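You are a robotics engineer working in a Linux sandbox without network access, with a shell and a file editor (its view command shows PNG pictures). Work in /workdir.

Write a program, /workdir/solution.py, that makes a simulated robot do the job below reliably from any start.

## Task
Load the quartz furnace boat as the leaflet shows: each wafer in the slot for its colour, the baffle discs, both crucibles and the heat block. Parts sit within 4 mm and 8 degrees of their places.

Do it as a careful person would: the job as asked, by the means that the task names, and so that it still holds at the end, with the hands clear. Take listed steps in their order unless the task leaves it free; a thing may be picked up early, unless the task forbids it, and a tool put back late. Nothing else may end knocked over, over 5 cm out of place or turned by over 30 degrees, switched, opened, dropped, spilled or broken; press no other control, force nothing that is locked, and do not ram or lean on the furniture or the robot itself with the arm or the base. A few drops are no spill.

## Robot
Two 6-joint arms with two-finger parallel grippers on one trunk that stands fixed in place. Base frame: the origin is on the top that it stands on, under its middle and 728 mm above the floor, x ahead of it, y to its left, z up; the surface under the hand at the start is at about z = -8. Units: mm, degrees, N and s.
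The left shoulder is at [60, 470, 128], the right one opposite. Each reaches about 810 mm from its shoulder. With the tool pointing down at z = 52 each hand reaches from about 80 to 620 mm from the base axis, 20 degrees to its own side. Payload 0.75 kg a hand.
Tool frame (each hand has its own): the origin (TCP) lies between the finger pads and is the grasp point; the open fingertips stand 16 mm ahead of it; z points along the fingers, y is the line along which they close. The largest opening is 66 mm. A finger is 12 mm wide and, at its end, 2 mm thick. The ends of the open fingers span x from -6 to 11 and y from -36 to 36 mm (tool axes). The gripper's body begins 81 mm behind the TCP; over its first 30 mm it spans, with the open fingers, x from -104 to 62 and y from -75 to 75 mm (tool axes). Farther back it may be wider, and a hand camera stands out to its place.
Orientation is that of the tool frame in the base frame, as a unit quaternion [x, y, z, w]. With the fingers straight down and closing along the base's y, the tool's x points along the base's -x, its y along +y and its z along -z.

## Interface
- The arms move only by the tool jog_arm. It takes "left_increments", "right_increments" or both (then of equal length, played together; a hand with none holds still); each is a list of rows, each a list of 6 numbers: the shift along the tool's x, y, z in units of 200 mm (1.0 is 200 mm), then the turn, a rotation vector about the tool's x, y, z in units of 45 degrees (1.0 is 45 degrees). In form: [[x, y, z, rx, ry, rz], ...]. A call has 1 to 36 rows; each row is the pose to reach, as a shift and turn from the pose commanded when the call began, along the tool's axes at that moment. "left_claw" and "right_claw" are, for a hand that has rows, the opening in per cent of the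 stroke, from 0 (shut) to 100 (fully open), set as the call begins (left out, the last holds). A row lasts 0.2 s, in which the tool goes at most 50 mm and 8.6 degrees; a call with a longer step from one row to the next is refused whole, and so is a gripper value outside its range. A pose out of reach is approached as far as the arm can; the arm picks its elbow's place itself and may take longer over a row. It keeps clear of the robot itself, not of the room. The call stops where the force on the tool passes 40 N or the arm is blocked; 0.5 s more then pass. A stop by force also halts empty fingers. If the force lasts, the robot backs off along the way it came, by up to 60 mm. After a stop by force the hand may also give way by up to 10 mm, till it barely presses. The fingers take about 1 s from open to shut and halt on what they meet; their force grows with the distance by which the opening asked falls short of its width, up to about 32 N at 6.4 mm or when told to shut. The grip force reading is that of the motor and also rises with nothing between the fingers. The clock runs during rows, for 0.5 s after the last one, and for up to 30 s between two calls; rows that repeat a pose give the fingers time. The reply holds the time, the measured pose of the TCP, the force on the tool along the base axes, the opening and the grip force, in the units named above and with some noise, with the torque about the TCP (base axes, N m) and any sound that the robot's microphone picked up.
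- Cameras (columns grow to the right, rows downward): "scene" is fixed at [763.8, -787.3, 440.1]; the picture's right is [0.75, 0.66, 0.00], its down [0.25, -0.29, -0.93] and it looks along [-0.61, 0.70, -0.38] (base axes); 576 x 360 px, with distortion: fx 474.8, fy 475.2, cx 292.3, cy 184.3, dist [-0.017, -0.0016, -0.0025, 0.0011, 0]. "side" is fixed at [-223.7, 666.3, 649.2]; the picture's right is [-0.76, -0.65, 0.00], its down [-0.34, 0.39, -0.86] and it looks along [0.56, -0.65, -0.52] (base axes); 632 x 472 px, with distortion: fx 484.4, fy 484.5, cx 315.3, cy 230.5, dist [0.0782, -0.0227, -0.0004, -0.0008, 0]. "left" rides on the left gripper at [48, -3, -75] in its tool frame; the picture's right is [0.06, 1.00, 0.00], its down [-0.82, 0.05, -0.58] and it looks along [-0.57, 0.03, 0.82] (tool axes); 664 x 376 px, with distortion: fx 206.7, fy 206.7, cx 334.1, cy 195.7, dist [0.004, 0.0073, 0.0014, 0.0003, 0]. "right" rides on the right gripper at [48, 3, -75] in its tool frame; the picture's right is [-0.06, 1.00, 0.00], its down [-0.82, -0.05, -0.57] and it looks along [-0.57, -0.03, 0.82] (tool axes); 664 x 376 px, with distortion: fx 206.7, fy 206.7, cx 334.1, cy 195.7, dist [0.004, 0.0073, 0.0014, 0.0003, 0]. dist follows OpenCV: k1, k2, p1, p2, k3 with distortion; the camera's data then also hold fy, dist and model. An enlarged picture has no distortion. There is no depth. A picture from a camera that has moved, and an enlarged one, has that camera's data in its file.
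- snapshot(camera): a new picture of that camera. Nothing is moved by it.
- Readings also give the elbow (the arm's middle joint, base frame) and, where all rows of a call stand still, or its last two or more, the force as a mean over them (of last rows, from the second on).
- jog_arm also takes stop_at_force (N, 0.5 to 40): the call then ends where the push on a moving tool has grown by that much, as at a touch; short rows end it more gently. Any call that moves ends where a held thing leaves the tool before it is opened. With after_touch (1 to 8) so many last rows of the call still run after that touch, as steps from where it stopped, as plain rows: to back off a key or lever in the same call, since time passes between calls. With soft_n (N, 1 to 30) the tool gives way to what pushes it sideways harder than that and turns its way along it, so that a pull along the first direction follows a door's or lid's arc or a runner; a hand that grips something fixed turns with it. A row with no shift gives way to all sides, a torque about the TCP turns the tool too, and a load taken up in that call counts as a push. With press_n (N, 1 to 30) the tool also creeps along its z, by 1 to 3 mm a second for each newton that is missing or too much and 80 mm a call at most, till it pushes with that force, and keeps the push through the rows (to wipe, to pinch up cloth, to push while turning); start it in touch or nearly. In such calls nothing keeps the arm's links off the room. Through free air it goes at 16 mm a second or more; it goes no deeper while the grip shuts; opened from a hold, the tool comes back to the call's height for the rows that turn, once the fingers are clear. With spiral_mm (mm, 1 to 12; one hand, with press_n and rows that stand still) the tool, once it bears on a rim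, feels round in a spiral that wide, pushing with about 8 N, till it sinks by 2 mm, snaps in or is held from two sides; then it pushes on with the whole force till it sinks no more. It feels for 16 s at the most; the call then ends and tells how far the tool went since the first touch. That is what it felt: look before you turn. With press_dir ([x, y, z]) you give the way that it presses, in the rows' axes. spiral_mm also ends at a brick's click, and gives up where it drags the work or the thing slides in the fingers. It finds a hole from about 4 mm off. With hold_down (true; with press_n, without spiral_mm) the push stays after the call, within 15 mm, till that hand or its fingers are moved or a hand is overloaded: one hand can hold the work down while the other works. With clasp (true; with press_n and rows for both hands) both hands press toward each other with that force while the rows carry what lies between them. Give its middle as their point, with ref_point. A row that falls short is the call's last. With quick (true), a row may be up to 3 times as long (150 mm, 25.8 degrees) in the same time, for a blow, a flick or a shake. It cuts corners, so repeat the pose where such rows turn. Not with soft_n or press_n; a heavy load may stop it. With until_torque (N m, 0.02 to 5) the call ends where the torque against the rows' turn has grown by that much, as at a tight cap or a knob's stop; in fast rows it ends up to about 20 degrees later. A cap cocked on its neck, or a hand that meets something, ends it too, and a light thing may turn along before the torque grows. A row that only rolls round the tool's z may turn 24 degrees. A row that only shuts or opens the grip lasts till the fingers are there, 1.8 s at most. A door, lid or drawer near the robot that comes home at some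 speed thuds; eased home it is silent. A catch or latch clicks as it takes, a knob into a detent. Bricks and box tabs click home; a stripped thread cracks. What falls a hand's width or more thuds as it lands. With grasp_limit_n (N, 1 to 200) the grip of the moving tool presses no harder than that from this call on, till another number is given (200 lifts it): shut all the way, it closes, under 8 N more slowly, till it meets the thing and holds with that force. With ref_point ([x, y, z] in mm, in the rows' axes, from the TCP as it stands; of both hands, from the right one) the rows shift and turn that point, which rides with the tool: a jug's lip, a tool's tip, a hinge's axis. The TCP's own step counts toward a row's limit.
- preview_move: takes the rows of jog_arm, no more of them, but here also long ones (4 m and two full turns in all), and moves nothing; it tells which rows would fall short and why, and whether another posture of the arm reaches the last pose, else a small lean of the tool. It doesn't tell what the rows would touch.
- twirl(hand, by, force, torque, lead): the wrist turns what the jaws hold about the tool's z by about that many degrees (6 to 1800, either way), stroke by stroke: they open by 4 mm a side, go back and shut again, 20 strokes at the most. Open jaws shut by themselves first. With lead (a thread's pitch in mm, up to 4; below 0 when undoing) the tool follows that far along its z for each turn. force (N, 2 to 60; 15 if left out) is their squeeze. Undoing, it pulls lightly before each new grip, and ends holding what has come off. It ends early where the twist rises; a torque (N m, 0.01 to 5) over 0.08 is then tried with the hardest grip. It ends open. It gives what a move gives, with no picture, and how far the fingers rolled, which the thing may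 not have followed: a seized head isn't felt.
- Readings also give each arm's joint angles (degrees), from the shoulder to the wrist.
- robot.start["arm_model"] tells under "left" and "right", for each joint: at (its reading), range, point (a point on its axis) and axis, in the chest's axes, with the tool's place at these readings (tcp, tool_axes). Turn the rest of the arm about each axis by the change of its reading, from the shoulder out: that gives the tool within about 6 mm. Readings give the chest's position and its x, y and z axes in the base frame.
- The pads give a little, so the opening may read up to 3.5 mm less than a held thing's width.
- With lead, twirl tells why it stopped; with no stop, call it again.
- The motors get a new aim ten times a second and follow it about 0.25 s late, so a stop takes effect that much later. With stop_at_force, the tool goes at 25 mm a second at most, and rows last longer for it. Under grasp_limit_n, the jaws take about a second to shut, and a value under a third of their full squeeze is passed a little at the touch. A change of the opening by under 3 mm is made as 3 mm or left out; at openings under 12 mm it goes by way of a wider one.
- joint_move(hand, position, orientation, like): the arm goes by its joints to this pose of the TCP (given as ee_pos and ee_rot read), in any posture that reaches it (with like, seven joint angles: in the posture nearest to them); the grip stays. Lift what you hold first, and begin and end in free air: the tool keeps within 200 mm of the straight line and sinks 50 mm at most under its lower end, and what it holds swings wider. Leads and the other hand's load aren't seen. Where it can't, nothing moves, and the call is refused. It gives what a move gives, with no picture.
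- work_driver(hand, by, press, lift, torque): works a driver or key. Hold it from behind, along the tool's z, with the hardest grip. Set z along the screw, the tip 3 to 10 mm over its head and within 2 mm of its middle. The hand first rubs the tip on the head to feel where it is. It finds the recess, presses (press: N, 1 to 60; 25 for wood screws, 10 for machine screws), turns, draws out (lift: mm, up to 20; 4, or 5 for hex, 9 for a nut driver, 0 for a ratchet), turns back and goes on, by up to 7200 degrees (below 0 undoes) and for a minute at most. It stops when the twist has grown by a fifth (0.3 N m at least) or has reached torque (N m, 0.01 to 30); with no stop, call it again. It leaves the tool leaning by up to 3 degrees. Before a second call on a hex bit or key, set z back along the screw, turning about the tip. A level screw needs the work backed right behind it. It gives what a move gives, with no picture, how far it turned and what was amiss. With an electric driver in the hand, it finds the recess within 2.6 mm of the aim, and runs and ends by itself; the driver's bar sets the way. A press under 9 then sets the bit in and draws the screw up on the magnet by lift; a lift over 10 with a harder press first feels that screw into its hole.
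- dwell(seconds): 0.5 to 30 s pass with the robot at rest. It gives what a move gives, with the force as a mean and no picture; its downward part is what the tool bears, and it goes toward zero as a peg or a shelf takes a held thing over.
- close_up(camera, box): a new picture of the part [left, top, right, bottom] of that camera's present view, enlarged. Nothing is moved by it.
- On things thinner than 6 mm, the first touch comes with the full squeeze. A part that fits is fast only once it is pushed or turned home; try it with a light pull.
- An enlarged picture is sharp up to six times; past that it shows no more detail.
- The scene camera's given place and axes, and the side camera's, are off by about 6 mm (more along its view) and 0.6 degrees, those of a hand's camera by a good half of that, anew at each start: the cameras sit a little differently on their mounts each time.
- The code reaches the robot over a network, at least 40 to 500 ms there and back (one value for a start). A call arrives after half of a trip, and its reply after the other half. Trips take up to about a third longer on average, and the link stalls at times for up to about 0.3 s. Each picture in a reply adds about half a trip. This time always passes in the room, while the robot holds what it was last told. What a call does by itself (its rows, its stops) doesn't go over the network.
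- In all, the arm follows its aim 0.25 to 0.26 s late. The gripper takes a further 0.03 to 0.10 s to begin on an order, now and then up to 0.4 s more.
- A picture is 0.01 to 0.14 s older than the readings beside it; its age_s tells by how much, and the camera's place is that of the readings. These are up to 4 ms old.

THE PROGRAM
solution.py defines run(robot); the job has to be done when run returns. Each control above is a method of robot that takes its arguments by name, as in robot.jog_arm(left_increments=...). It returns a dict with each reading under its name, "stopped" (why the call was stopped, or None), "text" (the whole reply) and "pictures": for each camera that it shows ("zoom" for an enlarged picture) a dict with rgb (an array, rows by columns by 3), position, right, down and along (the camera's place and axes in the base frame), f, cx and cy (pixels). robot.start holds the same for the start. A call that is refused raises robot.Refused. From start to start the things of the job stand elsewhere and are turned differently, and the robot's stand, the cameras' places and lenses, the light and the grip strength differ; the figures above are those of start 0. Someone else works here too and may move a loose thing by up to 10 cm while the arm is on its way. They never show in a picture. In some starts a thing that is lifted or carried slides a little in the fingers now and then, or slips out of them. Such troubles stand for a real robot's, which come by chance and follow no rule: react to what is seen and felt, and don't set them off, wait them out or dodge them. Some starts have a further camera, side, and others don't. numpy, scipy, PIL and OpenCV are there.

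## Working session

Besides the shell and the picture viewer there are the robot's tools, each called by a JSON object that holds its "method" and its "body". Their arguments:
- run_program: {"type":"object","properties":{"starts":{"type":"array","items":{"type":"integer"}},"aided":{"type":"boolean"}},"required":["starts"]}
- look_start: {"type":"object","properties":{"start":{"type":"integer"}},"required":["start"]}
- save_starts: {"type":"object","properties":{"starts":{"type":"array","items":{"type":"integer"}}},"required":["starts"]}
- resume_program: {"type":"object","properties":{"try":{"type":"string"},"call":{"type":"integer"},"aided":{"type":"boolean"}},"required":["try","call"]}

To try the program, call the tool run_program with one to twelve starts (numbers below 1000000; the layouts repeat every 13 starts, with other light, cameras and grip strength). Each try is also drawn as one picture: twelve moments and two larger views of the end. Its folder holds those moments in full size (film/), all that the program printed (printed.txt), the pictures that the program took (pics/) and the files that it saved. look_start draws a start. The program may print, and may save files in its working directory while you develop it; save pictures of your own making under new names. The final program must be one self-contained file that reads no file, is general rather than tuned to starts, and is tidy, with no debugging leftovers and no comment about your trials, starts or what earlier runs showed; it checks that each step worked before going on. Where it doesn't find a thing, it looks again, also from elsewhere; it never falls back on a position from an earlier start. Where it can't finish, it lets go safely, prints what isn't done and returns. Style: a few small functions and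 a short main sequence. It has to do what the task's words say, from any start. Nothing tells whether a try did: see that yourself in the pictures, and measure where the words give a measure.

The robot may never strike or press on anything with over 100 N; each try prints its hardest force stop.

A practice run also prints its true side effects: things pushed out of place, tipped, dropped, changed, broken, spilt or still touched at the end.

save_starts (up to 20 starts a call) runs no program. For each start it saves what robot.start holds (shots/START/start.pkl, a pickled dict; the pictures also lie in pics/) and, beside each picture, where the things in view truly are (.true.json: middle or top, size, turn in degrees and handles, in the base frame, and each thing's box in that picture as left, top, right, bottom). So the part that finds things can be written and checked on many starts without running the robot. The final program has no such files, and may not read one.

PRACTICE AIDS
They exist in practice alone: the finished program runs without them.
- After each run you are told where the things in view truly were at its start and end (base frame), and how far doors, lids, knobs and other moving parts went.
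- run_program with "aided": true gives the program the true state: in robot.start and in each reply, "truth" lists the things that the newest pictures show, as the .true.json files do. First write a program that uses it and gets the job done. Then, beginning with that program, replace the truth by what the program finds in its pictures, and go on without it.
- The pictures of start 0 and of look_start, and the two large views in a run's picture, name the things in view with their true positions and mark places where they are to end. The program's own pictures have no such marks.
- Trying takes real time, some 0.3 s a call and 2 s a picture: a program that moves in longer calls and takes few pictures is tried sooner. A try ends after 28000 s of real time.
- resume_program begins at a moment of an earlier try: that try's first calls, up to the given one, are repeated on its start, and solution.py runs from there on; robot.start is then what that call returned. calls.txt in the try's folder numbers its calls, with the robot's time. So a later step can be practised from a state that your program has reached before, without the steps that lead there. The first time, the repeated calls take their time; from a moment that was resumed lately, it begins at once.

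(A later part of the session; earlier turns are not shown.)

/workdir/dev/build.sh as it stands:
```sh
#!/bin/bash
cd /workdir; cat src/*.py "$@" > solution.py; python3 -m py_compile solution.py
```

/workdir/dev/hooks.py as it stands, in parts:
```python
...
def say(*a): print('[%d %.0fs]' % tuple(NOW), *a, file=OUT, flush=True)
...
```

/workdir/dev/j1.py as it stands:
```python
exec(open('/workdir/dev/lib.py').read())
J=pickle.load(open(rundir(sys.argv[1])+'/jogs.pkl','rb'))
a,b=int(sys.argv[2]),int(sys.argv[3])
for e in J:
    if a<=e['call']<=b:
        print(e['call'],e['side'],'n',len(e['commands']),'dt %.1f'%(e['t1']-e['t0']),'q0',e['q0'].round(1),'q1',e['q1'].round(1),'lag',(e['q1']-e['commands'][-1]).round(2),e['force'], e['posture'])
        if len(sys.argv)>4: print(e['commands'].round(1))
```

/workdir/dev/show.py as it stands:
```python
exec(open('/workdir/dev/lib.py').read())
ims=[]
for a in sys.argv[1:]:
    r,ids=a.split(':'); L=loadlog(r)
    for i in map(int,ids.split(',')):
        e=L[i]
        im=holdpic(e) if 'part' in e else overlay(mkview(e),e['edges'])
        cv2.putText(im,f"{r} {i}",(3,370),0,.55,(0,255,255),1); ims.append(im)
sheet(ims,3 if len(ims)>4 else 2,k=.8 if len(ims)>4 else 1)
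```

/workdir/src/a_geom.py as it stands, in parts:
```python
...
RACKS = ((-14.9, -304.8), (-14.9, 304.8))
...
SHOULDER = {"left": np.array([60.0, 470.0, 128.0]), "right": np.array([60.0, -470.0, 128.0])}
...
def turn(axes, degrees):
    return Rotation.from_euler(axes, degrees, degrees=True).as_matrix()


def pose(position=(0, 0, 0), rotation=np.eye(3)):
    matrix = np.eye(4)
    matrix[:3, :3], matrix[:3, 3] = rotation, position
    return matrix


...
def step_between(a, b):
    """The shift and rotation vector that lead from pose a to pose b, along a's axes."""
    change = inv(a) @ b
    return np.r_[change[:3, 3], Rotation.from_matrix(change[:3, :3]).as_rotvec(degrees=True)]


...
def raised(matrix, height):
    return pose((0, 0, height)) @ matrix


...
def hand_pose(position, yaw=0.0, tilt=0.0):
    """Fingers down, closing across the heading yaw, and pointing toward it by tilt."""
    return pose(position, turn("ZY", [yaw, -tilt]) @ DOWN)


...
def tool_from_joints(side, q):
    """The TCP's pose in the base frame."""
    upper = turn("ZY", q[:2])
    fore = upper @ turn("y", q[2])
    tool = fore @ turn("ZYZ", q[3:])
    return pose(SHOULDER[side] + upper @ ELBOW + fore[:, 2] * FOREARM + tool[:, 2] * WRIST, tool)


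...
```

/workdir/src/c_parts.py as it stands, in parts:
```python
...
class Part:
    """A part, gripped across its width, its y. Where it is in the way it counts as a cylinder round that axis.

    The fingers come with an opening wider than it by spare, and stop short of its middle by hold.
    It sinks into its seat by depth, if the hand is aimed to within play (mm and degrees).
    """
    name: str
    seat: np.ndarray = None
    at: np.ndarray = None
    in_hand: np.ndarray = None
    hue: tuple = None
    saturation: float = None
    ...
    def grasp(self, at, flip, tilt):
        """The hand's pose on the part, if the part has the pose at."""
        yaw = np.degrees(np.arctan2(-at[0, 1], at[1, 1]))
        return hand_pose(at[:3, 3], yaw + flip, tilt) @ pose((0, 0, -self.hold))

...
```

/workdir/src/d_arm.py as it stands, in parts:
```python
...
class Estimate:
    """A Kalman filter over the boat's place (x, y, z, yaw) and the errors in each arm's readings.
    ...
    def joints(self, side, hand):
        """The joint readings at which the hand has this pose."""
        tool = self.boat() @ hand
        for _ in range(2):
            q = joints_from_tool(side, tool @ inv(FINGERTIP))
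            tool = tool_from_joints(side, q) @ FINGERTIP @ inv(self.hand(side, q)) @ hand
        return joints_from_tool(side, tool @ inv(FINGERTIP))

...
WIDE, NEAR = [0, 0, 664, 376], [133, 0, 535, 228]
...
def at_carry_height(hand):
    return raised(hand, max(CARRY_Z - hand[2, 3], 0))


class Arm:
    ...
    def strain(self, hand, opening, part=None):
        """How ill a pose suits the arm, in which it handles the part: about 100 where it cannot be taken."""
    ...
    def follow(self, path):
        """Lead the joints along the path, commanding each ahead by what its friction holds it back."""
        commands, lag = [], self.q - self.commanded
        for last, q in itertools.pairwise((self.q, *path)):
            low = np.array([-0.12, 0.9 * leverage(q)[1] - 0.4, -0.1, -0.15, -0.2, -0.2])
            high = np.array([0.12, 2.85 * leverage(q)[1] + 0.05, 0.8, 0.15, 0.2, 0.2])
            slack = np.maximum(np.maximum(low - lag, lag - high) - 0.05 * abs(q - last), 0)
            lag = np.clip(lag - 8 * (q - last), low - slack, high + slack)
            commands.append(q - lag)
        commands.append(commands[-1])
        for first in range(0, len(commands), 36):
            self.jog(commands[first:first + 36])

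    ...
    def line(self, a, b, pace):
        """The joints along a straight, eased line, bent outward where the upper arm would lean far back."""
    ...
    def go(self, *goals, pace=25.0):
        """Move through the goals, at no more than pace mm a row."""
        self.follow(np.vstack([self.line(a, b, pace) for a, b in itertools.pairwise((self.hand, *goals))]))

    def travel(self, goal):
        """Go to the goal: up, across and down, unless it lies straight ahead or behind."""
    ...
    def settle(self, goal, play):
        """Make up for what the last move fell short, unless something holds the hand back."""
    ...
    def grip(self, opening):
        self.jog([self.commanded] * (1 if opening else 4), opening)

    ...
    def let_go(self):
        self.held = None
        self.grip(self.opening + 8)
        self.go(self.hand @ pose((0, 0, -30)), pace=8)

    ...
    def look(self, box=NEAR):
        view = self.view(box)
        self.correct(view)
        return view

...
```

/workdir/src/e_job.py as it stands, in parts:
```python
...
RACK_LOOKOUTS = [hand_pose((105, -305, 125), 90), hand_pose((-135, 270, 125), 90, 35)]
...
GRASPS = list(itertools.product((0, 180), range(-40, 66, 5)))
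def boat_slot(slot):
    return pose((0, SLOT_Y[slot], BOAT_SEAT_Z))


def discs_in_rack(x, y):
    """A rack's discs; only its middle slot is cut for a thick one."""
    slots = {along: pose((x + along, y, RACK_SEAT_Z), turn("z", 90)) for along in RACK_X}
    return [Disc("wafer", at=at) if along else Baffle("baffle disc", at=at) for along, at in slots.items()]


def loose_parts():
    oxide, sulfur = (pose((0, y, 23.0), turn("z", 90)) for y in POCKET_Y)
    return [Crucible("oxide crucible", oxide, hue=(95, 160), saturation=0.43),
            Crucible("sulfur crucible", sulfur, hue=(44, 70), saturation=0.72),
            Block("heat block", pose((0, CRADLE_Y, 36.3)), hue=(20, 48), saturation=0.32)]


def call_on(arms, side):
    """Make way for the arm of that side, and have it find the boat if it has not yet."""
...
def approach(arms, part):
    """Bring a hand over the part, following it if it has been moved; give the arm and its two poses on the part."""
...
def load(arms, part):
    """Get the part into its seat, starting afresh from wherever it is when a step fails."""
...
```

```bash
cd /workdir && for s in 113 124 125 127 131 129; do echo "== $s"; grep "squeeze right\|PART" runs/017_start$s/dev.txt | awk '{if($3=="PART")printf "| "; else printf "%s ", $6}' | cut -c1-420; echo; done; python3 dev/j1.py 017_start113 118 126 | cut -c1-165;  python3 dev/j1.py 017_start115 85 93 | cut -c1-165; grep -v "^\S* \S* REPLY \[\"right joints allow[^\"]*\"\] None" runs/017_start113/dev.txt | grep "REPLY\|plan" | head -8 | cut -c1-300;  python3 dev/show.py 017_start113:55,56,58 017_start115:37,38
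```

```text
== 113
| 27.5 30.7 31.9 31.0 30.9 30.8 | 30.7 31.2 31.1 30.8 30.8 30.9 | 30.6 30.5 30.7 30.6 30.6 30.8 | 

== 124
| 29.4 29.4 29.1 | 30.5 31.0 30.8 30.8 30.4 30.9 | 31.1 31.2 31.0 30.9 31.5 31.0 | 31.3 30.9 30.8 31.3 30.9 31.5 | 30.8 31.1 31.1 31.5 30.6 31.2 | 31.0 30.9 30.9 31.5 30.8 | 30.5 31.2 30.8 30.9 30.8 31.0 | 30.7 30.6 30.4 30.4 30.8 | 33.4 32.9 33.0 33.3 32.9 33.6 32.7 | 32.5 33.1 33.3 33.0 33.2 32.7 | 33.1 33.2 33.3 33.1 32.4 32.9 32.8 32.7 32.7 33.9 | 33.2 32.9 33.1 33.1 32.9 32.8 32.7 33.0 33.3 | 32.8 33.1 33.1 32.5

== 125
| 27.2 29.9 30.1 29.8 29.9 30.2 29.6 | 29.9 30.2 30.5 30.3 30.1 30.1 29.7 | 29.8 30.0 30.0 30.5 29.8 29.6 | 29.4 30.0 30.3 29.9 30.1 30.1 29.8 | 29.8 30.2 29.8 29.9 29.8 30.2 | 30.7 29.6 29.9 30.1 30.0 30.4 | 30.6 29.7 30.0 30.3 30.0 | 29.7 30.3 30.3 30.1 30.6 | 32.3 32.3 32.4 32.1 32.0 31.3 | 31.8 31.8 32.4 31.8 32.4 32.4 | 31.7 31.8 32.2 31.7 32.1 31.8 31.8 32.1 | 32.1 32.2 32.3 32.4 31.8 32.1 32.1 32.6 31.9 | 32.2

== 127
| 29.4 28.9 30.6 31.4 31.3 30.7 30.9 30.8 | 31.4 31.0 30.9 30.4 31.0 31.0 | 30.9 31.1 31.1 31.0 30.9 | 30.6 31.3 30.7 30.4 30.5 | 31.1 30.8 30.7 31.0 30.9 30.8 | 31.1 31.3 30.8 30.8 30.8 | 30.9 30.9 30.9 31.1 31.0 | 31.1 30.8 31.2 31.0 31.1 | 33.2 33.0 33.2 32.8 33.3 | 33.8 33.3 32.6 33.1 32.6 32.8 | | 32.6 32.8 32.8 33.2 32.7 32.9 | 32.6 33.1 32.7 32.9 32.3 

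== 131
| 28.2 31.0 30.9 31.0 30.7 31.3 30.9 30.9 | 31.2 31.4 30.9 31.0 31.0 30.9 | 31.2 31.0 31.1 31.6 31.6 | 31.0 30.8 31.0 30.8 31.2 31.1 31.0 | 30.9 31.1 31.0 31.7 31.2 30.6 | 30.8 30.7 30.4 31.0 30.7 30.9 | 30.9 30.9 30.6 31.1 30.6 31.3 | 30.1 31.3 30.7 31.0 31.2 31.5 | 32.8 32.6 33.2 33.2 32.7 33.6 | 33.1 33.1 33.3 33.5 33.0 32.8 33.0 | 33.2 33.2 32.9 32.8 33.0 32.9 33.5 | 32.6 33.1 32.9 32.8 33.0 | 33.3 32.7 32.9 33.3

== 129
| 24.8 24.9 24.5 25.1 24.3 | 24.9 24.4 24.8 25.0 24.5 24.5 24.6 | 24.6 24.2 24.7 24.8 24.1 24.5 | 24.8 24.6 24.7 24.4 24.2 24.3 | 24.9 24.4 24.9 24.5 24.7 24.6 | 24.6 24.3 24.9 24.6 24.4 | 24.8 24.8 24.2 24.8 24.3 | 25.0 24.7 24.9 24.2 24.6 | 25.9 25.7 26.2 26.1 26.0 25.9 26.2 | 25.8 26.1 25.9 25.8 25.5 | 25.6 26.3 25.8 25.3 26.1 25.8 26.1 | 25.4 26.4 25.5 26.2 25.6 25.4 25.5 25.9 | 26.0 26.0 26.0 26.1 26.0 

118 right n 36 dt 7.9 q0 [ 39.7 -11.2 121.6  -2.5  68.4  44.1] q1 [ 51.4  -7.2 145.2 -26.1  80.5 158. ] lag [ 0.17 -0.26 -0.73  0.35  0.61 -0.6 ] [-0.2, 1.4, 4.6] [5
119 right n 1 dt 0.8 q0 [ 51.4  -7.2 145.2 -26.1  80.5 158. ] q1 [ 51.4  -7.  145.2 -26.1  80.3 158.2] lag [ 0.16 -0.01 -0.71  0.42  0.48 -0.38] [0.8, 1.1, 4.6] [51.
121 right n 2 dt 1.3 q0 [ 51.4  -6.9 145.2 -26.1  80.5 158.1] q1 [ 51.4  -7.  146.1 -26.3  79.6 158.5] lag [ 0.36  1.2  -0.56  0.43  0.23 -0.2 ] [3.9, 6.4, -0.4] [51
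123 right n 7 dt 1.4 q0 [ 51.4  -6.9 146.  -26.2  79.7 158.5] q1 [ 51.1  -7.  147.  -26.7  78.9 158.6] lag [ 3.55 -1.71 -3.96  2.98  5.77 -0.64] [0.0, 1.8, 2.5] [51.
125 right n 8 dt 1.3 q0 [ 51.   -6.9 146.9 -26.6  79.  158.6] q1 [ 51.1  -6.9 147.  -26.7  78.9 158.8] lag [ 6.8  -3.03 -7.42  5.47 11.25 -0.81] [1.0, 4.0, 2.8] [51.
126 right n 1 dt 1.8 q0 [ 51.1  -6.9 147.  -26.7  78.9 158.8] q1 [ 51.1  -6.9 147.  -26.7  78.9 158.8] lag [0. 0. 0. 0. 0. 0.] [0.3, 3.1, 2.5] [51.1, -7.0, 0.0, 147.
85 right n 36 dt 7.8 q0 [ 42.9   3.5 103.4  -3.2  71.8  39.6] q1 [ 58.2  50.9  53.3  54.3  34.7 -71.6] lag [ 0.1   0.71 -0.69 -0.87  0.69  0.62] [2.8, 2.8, 2.7] [58.
86 right n 3 dt 1.2 q0 [ 58.2  50.9  53.3  54.3  34.7 -71.6] q1 [ 58.1  53.5  55.3  60.4  32.2 -78.7] lag [ 0.01  0.7  -0.21 -0.04  0.26 -0.09] [2.1, 3.1, 3.2] [58.2
88 right n 2 dt 1.2 q0 [ 58.2  53.6  55.4  60.4  32.1 -78.7] q1 [ 58.4  53.5  55.9  60.   32.  -78. ] lag [ 0.05  2.89  0.23 -0.59 -0.4   0.2 ] [9.1, 12.7, -4.0] [58
89 right n 3 dt 1.3 q0 [ 58.4  53.5  55.9  60.   32.  -78. ] q1 [ 58.3  53.6  55.4  61.2  32.4 -78.8] lag [ 0.13  3.16  0.73  0.12 -0.18 -0.13] [-0.5, 0.7, -4.6] [58
90 right n 2 dt 1.0 q0 [ 58.3  53.6  55.4  61.2  32.4 -78.8] q1 [ 58.2  53.6  55.4  60.3  32.4 -78.3] lag [ 0.04  3.44  0.12 -0.05  0.42 -0.01] [1.3, 2.3, -2.6] [58.
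91 right n 2 dt 1.0 q0 [ 58.2  53.6  55.4  60.3  32.4 -78.3] q1 [ 58.2  53.2  55.6  60.5  32.1 -78.7] lag [-0.2   3.34  0.01 -0.18  0.35 -0.11] [5.7, 9.2, -3.8] [58.
93 right n 7 dt 1.8 q0 [ 58.2  53.4  55.3  60.5  32.2 -78.7] q1 [ 58.5  58.3  48.3  56.7  34.5 -73.2] lag [-1.36 -2.39  5.49  2.4   1.27 -2.85] [0.5, -3.6, 7.5] [58.
[1 1s] REPLY ["left joints allow a turn about the tool's z of: [240.0, -110.0]"] None
[3 9s] REPLY ["left joints allow a turn about the tool's z of: [170.0, -170.0]"] None
[31 64s] plan coated wafer of slot 3 right [ 90. -20.   0.] [0. 0. 0.]
[45 100s] plan coated wafer of slot 3 right [ 90. -20.  -0.] [0. 0. 0.]
[62 130s] plan coated wafer of slot 4 right [ 90. -30.  -0.] [0. 0. 0.]
[84 171s] plan coated wafer of slot 5 right [ 90. -30.  -0.] [0. 0. 0.]
[116 222s] plan coated wafer of slot 6 right [-90. -45.   0.] [0. 0. 0.]
[123 236s] REPLY ["right hand out of reach, approached as far as the arm can: row 2 (row 2: the arm would meet the robot's body; short by 4.0 mm and 1.0 degrees)", "right joints allow a turn about the tool's z of: [0.0, -10.0]"] None
```

View /workdir/dev/a.png

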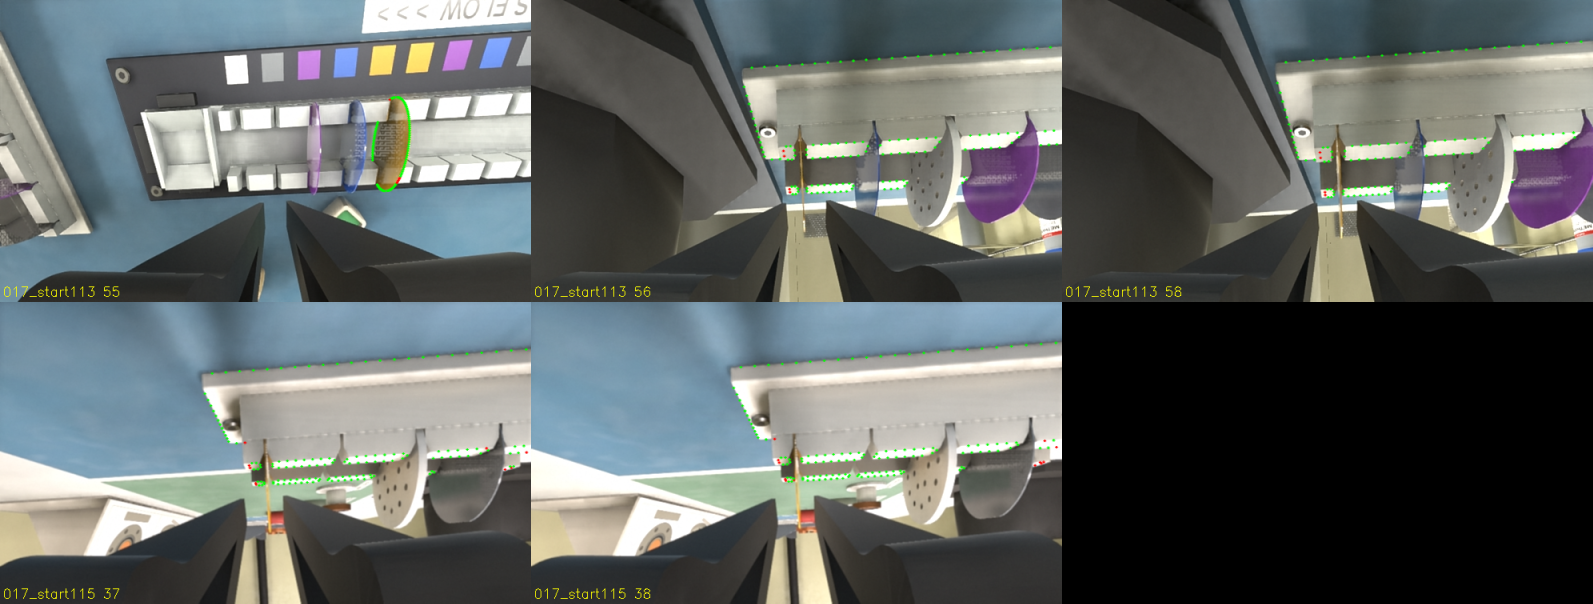

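View /workdir/runs/017_start115/film.png

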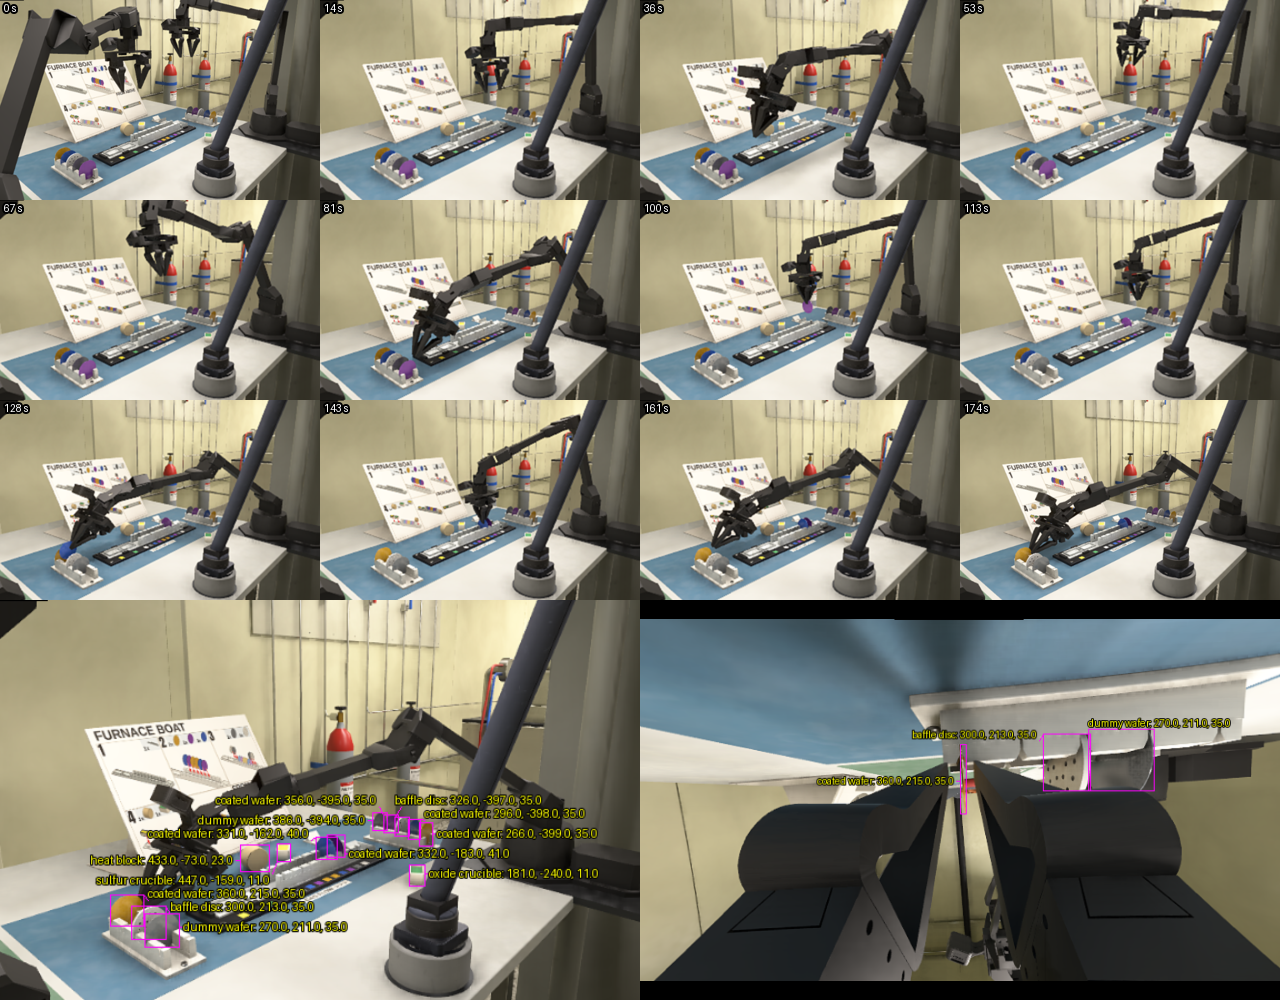

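```bash
cd /workdir
python3 dev/j1.py 017_start115 95 95 v | head -9 | cut -c1-150; grep -h "plan.*wafer\|plan.*baffle" runs/01[457]*/dev.txt | sed 's/.*\(right\|left\)/\1/; s/-0\./ 0./g; s/  */ /g; s/\[ /[/g' | sort | uniq -c | sort -k3,4 | head -70; grep -n "squeeze\|opening\|down\|TROUBLE\|SEATED" runs/017_start124/dev.txt | head -12 | cut -c1-150; sed -n 1,14p runs/017_start113/calls.txt | tr '\n' ';'
```

```text
95 right n 7 dt 0.0 q0 [ 58.6  57.9  49.2  57.   33.7 -73.8] q1 [ 58.6  57.9  49.2  57.   33.7 -73.8] lag [  0.17   8.81   6.54  11.69  -7.13 -14.87] 
[[ 58.5  53.8  48.2  55.9  34.9 -72.2]
 [ 58.5  52.6  47.7  53.8  35.8 -69.7]
 [ 58.5  51.2  46.6  51.   37.2 -66.3]
 [ 58.5  50.1  45.   48.2  38.8 -62.8]
 [ 58.5  49.4  43.4  46.1  40.2 -60.1]
 [ 58.5  49.1  42.6  45.3  40.8 -58.9]
 [ 58.5  49.1  42.6  45.3  40.8 -58.9]]
95 right n 1 dt 1.8 q0 [ 58.6  57.9  49.2  57.   33.7 -73.8] q1 [ 58.6  57.9  49.2  57.   33.7 -73.8] lag [ 0.17 -0.41  0.83  0.28 -0.87 -0.61] [1.9, 
      3 right [-90. -25. 0.] [0. 0. 0.]
      4 right [-90. -30. 0.] [0. 0. 0.]
     12 right [-90. -35. 0.] [0. 0. 0.]
      4 right [-90. -40. 0.] [0. 0. 0.]
      5 right [-90. -45. 0.] [0. 0. 0.]
      1 left [-90. 0. 0.] [0. -10. 0.]
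      1 left [-90. 0. 0.] [0. -15. 0.]
      1 left [-90. 0. 0.] [0. -5. 0.]
      2 left [-90. 0. 0.] [0. 0. 0.]
     32 right [-90. 0. 0.] [0. 0. 0.]
      8 right [-90. 15. 0.] [0. 0. 0.]
     12 right [-90. 20. 0.] [0. 0. 0.]
     10 right [-90. 25. 0.] [0. 0. 0.]
      1 right [90. -15. 0.] [0. 0. 0.]
      4 right [90. -20. 0.] [0. 0. 0.]
      3 right [90. -25. 0.] [0. 0. 0.]
     18 right [90. -30. 0.] [0. 0. 0.]
     25 right [90. -35. 0.] [0. 0. 0.]
     33 right [90. -40. 0.] [0. 0. 0.]
     23 right [90. -45. 0.] [0. 0. 0.]
     10 right [90. -50. 0.] [0. 0. 0.]
     10 right [90. -55. 0.] [0. 0. 0.]
      6 right [90. -60. 0.] [0. 0. 0.]
      2 right [90. -65. 0.] [0. 0. 0.]
      1 left [90. 0. 0.] [0. 0. 0.]
      2 left [90. 0. 0.] [0. -15. 0.]
     46 right [90. 0. 0.] [0. 0. 0.]
      4 right [90. 10. 0.] [0. 0. 0.]
      3 right [90. 15. 0.] [0. 0. 0.]
      3 right [90. 20. 0.] [0. 0. 0.]
     14 right [90. 25. 0.] [0. 0. 0.]
      2 right [90. 5. 0.] [0. 0. 0.]
41:[40 92s] opening 0.0 miss [-1.19 -0.23  0.03  0.26  0.07  0.24]
42:[40 92s] squeeze right 1.0 29.4 26.0 1.13
44:[41 94s] squeeze right 1.0 29.4 26.0 1.13
47:[43 102s] squeeze right 1.0 29.1 26.0 1.12
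51:[45 107s] TROUBLE coated wafer of slot 3 it is not in the fingers
55:[47 109s] SEATED coated wafer of slot 3 (array([-0.02,  0.63,  0.03, -0.73, -0.  , -0.03]), np.True_)
67:[56 129s] opening 0.0 miss [ 0.88  0.34 -0.03  0.05  0.36 -0.17]
68:[56 129s] squeeze right 1.0 30.5 26.0 1.17
70:[57 132s] squeeze right 1.0 31.0 26.0 1.19
73:[59 140s] squeeze right 1.0 30.8 26.0 1.18
77:[61 142s] squeeze right 1.0 30.8 26.0 1.18
82:[64 146s] squeeze right 1.0 30.4 26.0 1.17
1 1.0 s jog_arm;2 2.0 s joint_move;3 9.0 s jog_arm;4 10.1 s jog_arm;5 10.9 s joint_move;6 16.4 s jog_arm;7 17.2 s jog_arm;8 17.3 s close_up;9 19.0 s jog_arm;10 19.1 s close_up;11 20.9 s jog_arm;12 21.0 s close_up;13 21.5 s close_up;14 28.2 s jog_arm;
```

```bash
cd /workdir && python3 - <<'E'
p='src/d_arm.py'; s=open(p).read()
s=s.replace('''        commands, lag = [], self.q - self.commanded
''','''        commands, lag = [self.commanded], self.q - self.commanded
''')
s=s.replace('''            commands.append(q - lag)
        commands.append(commands[-1])
        for first in range(0, len(commands), 36):
''','''            step = step_between(tool_from_joints(self.side, commands[-1]), tool_from_joints(self.side, q - lag))
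            commands += list(np.linspace(commands[-1], q - lag, int(max(norm(step[:3]) / 45, norm(step[3:]) / 8)) + 2)[1:])
        commands.append(commands[-1])
        for first in range(1, len(commands), 36):
''')
open(p,'w').write(s)
p='src/c_parts.py'; s=open(p).read()
s=s.replace('''        return hand_pose(at[:3, 3], yaw + flip, tilt) @ pose((0, 0, -self.hold))''','''        return raised(hand_pose(at[:3, 3], yaw + flip, tilt), self.hold + 5 * abs(np.sin(np.radians(tilt))))''')
s=s.replace("and stop short of its middle by hold.","and stop above its middle by hold.")
open(p,'w').write(s)
E
cat > dev/exp2.py <<'E'

def run(robot):
    racks, loose, estimate = [discs_in_rack(*rack) for rack in RACKS], loose_parts(), Estimate()
    parts = sum(racks, loose)
    arms = {side: Arm(robot, side, estimate, parts) for side in SHOULDER}
    arm = call_on(arms, "right")
    def sq(*seq):
        for o in seq: arm.grip(o)
        a = arm.squeeze; arm.grip(0)
        print(seq, a, arm.squeeze, end='; ')
    print('empty', arm.empty_squeeze)
    for seq in [(14, 0), (8, 14, 0), (66, 14, 0), (66, 0), (8, 14, 0), (66, 14, 0), (14, 0), (30, 0)]: sq(*seq)
    part = racks[0][3]
    print('\nwafer')
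    for k in range(2):
        arm.travel(at_carry_height(arm.hand)); arm.grip(66)
        arm, take, give = approach(arms, part := replace_seat(part))
        arm.go(take, pace=8); arm.look(); arm.settle(take, 1.4 * part.play)
        for seq in [(0,), (14, 0), (8, 14, 0), (20, 14, 0)]: sq(*seq)
        arm.let_go()
    print()
    arm.travel(hand_pose((0, -100, 120)))
    part = racks[0][0]
    for flip, tilt in GRASPS:
        hand = part.grasp(part.at, flip, tilt)
        start = tool_from_joints('right', arm.commanded)
        path = np.vstack([arm.line(arm.hand, at_carry_height(hand), 25)[::4], arm.line(at_carry_height(hand), hand, 60)])
        rows = [step_between(start, tool_from_joints('right', q)) / np.repeat([200, 45], 3) for q in path]
        r = robot.r.preview_move(right_increments=np.array(rows).tolist())
        say('PREV', flip, tilt, 'strain %.0f' % max(arm.strain(h, 14, part) for h in (hand, at_carry_height(hand))), path[-1].round(), len(rows), {k: v for k, v in r.items() if k not in ('truth',)})
def replace_seat(p): p.seat = boat_slot(4); return p
E
dev/build.sh dev/exp2.py dev/hooks.py
```

```text
(no output)
```

{"method": "run_program", "body": {"starts": [113], "aided": true}}

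```text
start 113: the program ran to its end; ended at 146 s after 133 calls; force stops 0; side effects: none; picture: runs/018_start113/film.png
truly, at the start (base frame, mm): coated wafer middle [232.0, 129.0, 26.0], turned -4.0 degrees; dummy wafer middle [261.0, 127.0, 26.0], turned -4.0 degrees; baffle disc middle [291.0, 125.0, 26.0], turned -4.0 degrees; coated wafer middle [321.0, 123.0, 26.0], turned -4.0 degrees; coated wafer middle [351.0, 121.0, 26.0], turned -4.0 degrees; coated wafer middle [192.0, -480.0, 26.0], turned -4.0 degrees; coated wafer middle [222.0, -482.0, 26.0], turned -4.0 degrees; baffle disc middle [252.0, -484.0, 26.0], turned -4.0 degrees; coated wafer middle [282.0, -486.0, 26.0], turned -4.0 degrees; dummy wafer middle [312.0, -488.0, 26.0], turned -4.0 degrees; sulfur crucible middle [154.0, -167.0, 2.0], turned 109.0 degrees; oxide crucible middle [351.0, -253.0, 2.0], turned 133.0 degrees; heat block middle [395.0, -338.0, 15.0], turned -119.0 degrees; quartz boat middle [287.0, -180.0, 14.0], turned -94.0 degrees; furnace boat leaflet middle [617.0, -156.0, 124.0], turned -96.0 degrees; eroded target middle [282.0, 366.0, 19.0], turned -94.0 degrees
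truly, at the end (base frame, mm): coated wafer middle [232.0, 129.0, 26.0], turned -4.0 degrees; dummy wafer middle [261.0, 127.0, 26.0], turned -4.0 degrees; baffle disc middle [291.0, 125.0, 26.0], turned -4.0 degrees; coated wafer middle [321.0, 123.0, 26.0], turned -4.0 degrees; coated wafer middle [351.0, 121.0, 26.0], turned -4.0 degrees; coated wafer middle [192.0, -480.0, 26.0], turned -4.0 degrees; coated wafer middle [222.0, -482.0, 26.0], turned -4.0 degrees; baffle disc middle [252.0, -484.0, 26.0], turned -4.0 degrees; coated wafer middle [282.0, -486.0, 26.0], turned -4.0 degrees; dummy wafer middle [312.0, -488.0, 26.0], turned -4.0 degrees; sulfur crucible middle [154.0, -167.0, 2.0], turned 109.0 degrees; oxide crucible middle [351.0, -253.0, 2.0], turned 133.0 degrees; heat block middle [395.0, -338.0, 15.0], turned -119.0 degrees; quartz boat middle [287.0, -180.0, 14.0], turned -94.0 degrees; ground shield middle [303.0, 535.0, 46.0], turned -94.0 degrees; eroded target middle [282.0, 366.0, 19.0], turned -94.0 degrees
empty 25.7
(14, 0) 25.7 25.5; (8, 14, 0) 25.6 26.0; (66, 14, 0) 25.6 25.0; (66, 0) 25.5 26.2; (8, 14, 0) 25.5 25.4; (66, 14, 0) 25.8 26.1; (14, 0) 25.7 25.5; (30, 0) 25.1 25.5; 
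wafer
(0,) 30.7 30.8; (14, 0) 31.1 31.4; (8, 14, 0) 31.4 31.1; (20, 14, 0) 30.2 30.8; (0,) 30.9 31.1; (14, 0) 31.0 31.4; (8, 14, 0) 30.3 30.6; (20, 14, 0) 30.7 30.1;
```

```bash
cd /workdir && grep PREV runs/018_start113/dev.txt | cut -d' ' -f4- | cut -c1-330 | sed "s/'stopped': None, //; s/'pictures': {}//" | awk 'NR%2==1'
```

```text
0 -40 strain 27 [ 45. -11. 152. -29.  71. -25.] 10 {'text': "right hand would fall short: row 10 (row 10: the arm would meet the robot's body; short by 4.0 mm and 0.0 degrees; no clear posture reaches the last pose from here; it does with the tool turned by [-10.0, 9.0, -7.0] degrees about the base axes)", 'righ
0 -30 strain 88 [ 38. -20. 154. -26.  67. -35.] 10 {'text': "right hand would fall short: row 10 (row 10: the arm would meet the robot's body; short by 11.0 mm and 0.0 degrees; no clear posture reaches the last pose from here; it does with the tool turned by [-10.0, 10.0, -6.0] degrees about the base axes)", 'ri
0 -20 strain 165 [ 28. -28. 156. -21.  62. -48.] 9 {'text': "right hand would fall short: row 9 (row 9: the arm would meet the robot's body; short by 4.0 mm and 0.0 degrees; no clear posture reaches the last pose from here; it does with the tool turned by [-10.0, 10.0, -4.0] degrees about the base axes)", 'right
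0 -10 strain 234 [ 15. -34. 157. -12.  59. -66.] 9 {'text': "right hand would fall short: row 9 (row 9: the arm would meet the robot's body; short by 7.0 mm and 0.0 degrees; no clear posture reaches the last pose from here; it does with the tool turned by [-10.0, 11.0, -2.0] degrees about the base axes)", 'right
0 0 strain 266 [ -2. -36. 158.  -1.  57. -88.] 9 {'text': "right hand would fall short: row 9 (row 9: the arm would meet the robot's body; short by 15.0 mm and 0.0 degrees; no clear posture reaches the last pose from here; it does with the tool turned by [1.0, 15.0, 0.0] degrees about the base axes)", 'right han
0 10 strain 244 [ -18.  -35.  157.   10.   59. -110.] 9 {'text': "right hand would fall short: row 9 (row 9: the arm would meet the robot's body; short by 22.0 mm and 0.0 degrees; no clear posture reaches the last pose from here; it does with the tool turned by [-20.0, 22.0, 3.0] degrees about the base axes)", '
0 20 strain 179 [ -32.  -30.  156.   18.   63. -128.] 9 {'text': "right hand would fall short: row 9 (row 9: the arm would meet the robot's body; short by 29.0 mm and 0.0 degrees; no clear posture reaches the last pose from here; it does with the tool turned by [-20.0, 22.0, 6.0] degrees about the base axes)", '
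0 30 strain 101 [ -43.  -22.  155.   23.   67. -142.] 10 {'text': "right hand would fall short: row 10 (row 10: the arm would meet the robot's body; short by 38.0 mm and 0.0 degrees; no clear posture reaches the last pose from here; it does with the tool turned by [-20.0, 20.0, 10.0] degrees about the base axes)
0 40 strain 35 [ -50.  -13.  153.   26.   72. -152.] 10 {'text': "right hand would fall short: row 9, 10 (row 9: the arm would meet the robot's body; short by 4.0 mm and 0.0 degrees; no clear posture reaches the last pose from here)", 'right hand would fall short': "row 9, 10 (row 9: the arm would meet the robot
0 50 strain 10 [ -55.   -3.  151.   28.   76. -159.] 10 {'text': "right hand would fall short: row 9, 10 (row 9: the arm would meet the robot's body; short by 12.0 mm and 0.0 degrees; no clear posture reaches the last pose from here)", 'right hand would fall short': "row 9, 10 (row 9: the arm would meet the robo
0 60 strain 18 [ -59.    7.  148.   29.   80. -165.] 11 {'text': "right hand would fall short: row 10, 11 (row 10: the arm would meet the robot's body; short by 16.0 mm and 0.0 degrees; no clear posture reaches the last pose from here)", 'right hand would fall short': "row 10, 11 (row 10: the arm would meet the 
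180 -40 strain 29 [-50. -12. 153.  25.  71.  28.] 10 {'text': "right hand would fall short: row 9, 10 (row 9: the arm would meet the robot's body; short by 6.0 mm and 0.0 degrees; no clear posture reaches the last pose from here)", 'right hand would fall short': "row 9, 10 (row 9: the arm would meet the robot's 
180 -30 strain 91 [-43. -21. 155.  22.  67.  38.] 10 {'text': "right hand would fall short: row 10 (row 10: the arm would meet the robot's body; short by 37.0 mm and 0.0 degrees; no clear posture reaches the last pose from here; it does with the tool turned by [22.0, 18.0, 9.0] degrees about the base axes)", 'ri
180 -20 strain 167 [-32. -29. 156.  17.  63.  52.] 9 {'text': "right hand would fall short: row 9 (row 9: the arm would meet the robot's body; short by 30.0 mm and 0.0 degrees; no clear posture reaches the last pose from here; it does with the tool turned by [2.0, 29.0, 9.0] degrees about the base axes)", 'right
180 -10 strain 231 [-19. -34. 157.   9.  59.  70.] 9 {'text': "right hand would fall short: row 9 (row 9: the arm would meet the robot's body; short by 23.0 mm and 0.0 degrees; no clear posture reaches the last pose from here; it does with the tool turned by [2.0, 30.0, 4.0] degrees about the base axes)", 'right
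180 0 strain 255 [ -3. -36. 157.  -2.  57.  92.] 9 {'text': "right hand would fall short: row 9 (row 9: the arm would meet the robot's body; short by 15.0 mm and 0.0 degrees; no clear posture reaches the last pose from here; it does with the tool turned by [1.0, 15.0, 0.0] degrees about the base axes)", 'right h
180 10 strain 227 [ 13. -34. 157. -13.  59. 113.] 9 {'text': "right hand would fall short: row 9 (row 9: the arm would meet the robot's body; short by 7.0 mm and 0.0 degrees; no clear posture reaches the last pose from here; it does with the tool turned by [1.0, 15.0, -3.0] degrees about the base axes)", 'right 
180 20 strain 162 [ 27. -28. 156. -21.  63. 131.] 9 {'text': "right hand would fall short: row 9 (row 9: the arm would meet the robot's body; short by 6.0 mm and 0.0 degrees; no clear posture reaches the last pose from here; it does with the tool turned by [1.0, 14.0, -5.0] degrees about the base axes)", 'right 
180 30 strain 87 [ 37. -21. 154. -26.  68. 144.] 10 {'text': "right hand would fall short: row 10 (row 10: the arm would meet the robot's body; short by 10.0 mm and 0.0 degrees; no clear posture reaches the last pose from here; it does with the tool turned by [1.0, 13.0, -8.0] degrees about the base axes)", 'rig
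180 40 strain 27 [ 44. -12. 152. -29.  72. 154.] 10 {'text': "right hand would fall short: row 10 (row 10: the arm would meet the robot's body; short by 5.0 mm and 0.0 degrees; no clear posture reaches the last pose from here; it does with the tool turned by [1.0, 12.0, -10.0] degrees about the base axes)", 'rig
180 50 strain 9 [ 49.  -2. 150. -30.  77. 161.] 10 {'text': "right hand would fall short: row 10 (row 10: the arm would meet the robot's body; short by 9.0 mm and 0.0 degrees; no clear posture reaches the last pose from here; it does with the tool turned by [1.0, 10.0, -11.0] degrees about the base axes)", 'righ
180 60 strain 21 [ 52.   7. 147. -31.  81. 167.] 11 {'text': "right hand would fall short: row 11 (row 11: the arm would meet the robot's body; short by 17.0 mm and 0.0 degrees; no clear posture reaches the last pose from here; it does with the tool turned by [1.0, 8.0, -13.0] degrees about the base axes)", 'rig
```

```bash
cd /workdir
cat > dev/exp2.py <<'E'

import re
def run(robot):
    racks, loose, estimate = [discs_in_rack(*rack) for rack in RACKS], loose_parts(), Estimate()
    parts = sum(racks, loose)
    arms = {side: Arm(robot, side, estimate, parts) for side in SHOULDER}
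    arm = call_on(arms, "right")
    part = racks[0][0]
    arm.travel(RACK_LOOKOUTS[0]); arm.look(WIDE)
    arm.grip(14)
    arm.travel(raised(part.grasp(part.at, 0, -45), 50)); arm.look()
    arm.travel(raised(part.grasp(part.at, 180, 45), 50)); arm.look()
    arm.travel(hand_pose((0, -200, 120))); arm.look()
    R = {}
    for (flip, sign), tilt, lean, side in itertools.product(((0, -1), (180, 1), (0, 1)), (15, 25, 35, 45, 55), (0, 4), (-10, 0, 10)):
        hand = pose(part.at[:3, 3]) @ pose(rotation=turn('y', lean)) @ hand_pose((0, 0, 0), 90 + flip, sign * tilt) @ pose((side * sign, 0, 0))
        start = tool_from_joints('right', arm.commanded)
        far = hand @ pose((0, 0, -40))
        path = np.vstack([arm.line(arm.hand, at_carry_height(far), 25)[::4], [estimate.joints('right', h) for h in (at_carry_height(far), far, hand)]])
        rows = [step_between(start, tool_from_joints('right', q)) / np.repeat([200, 45], 3) for q in path]
        t = robot.r.preview_move(right_increments=np.array(rows).tolist())['text']
        m = re.search(r'\(row (\d+).*short by (\S+) mm', t)
        R[flip, sign, tilt, lean, side] = (float(m[2]) if int(m[1]) == len(rows) else 99) if m else 0
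        if not m: ok = t; say('OK', t)
    pickle.dump((R, estimate.state), open('prev.pkl', 'wb'))
E
dev/build.sh dev/exp2.py dev/hooks.py
cat > dev/j8.py <<'E'
exec(open('/workdir/dev/lib.py').read())
for r in sorted(glob.glob('/workdir/runs/%s*'%sys.argv[1])):
    R,st=pickle.load(open(r+'/prev.pkl','rb')); print(r[-8:],st[:4],st[18:].round(1))
    for fs in ((0,-1),(180,1),(0,1)):
        print('  ',fs,' || '.join(' | '.join(' '.join('%2d'%R[(*fs,t,l,s)] for s in (-10,0,10)) for t in (15,25,35,45,55)) for l in (0,4)))
E
```

```text
(no output)
```

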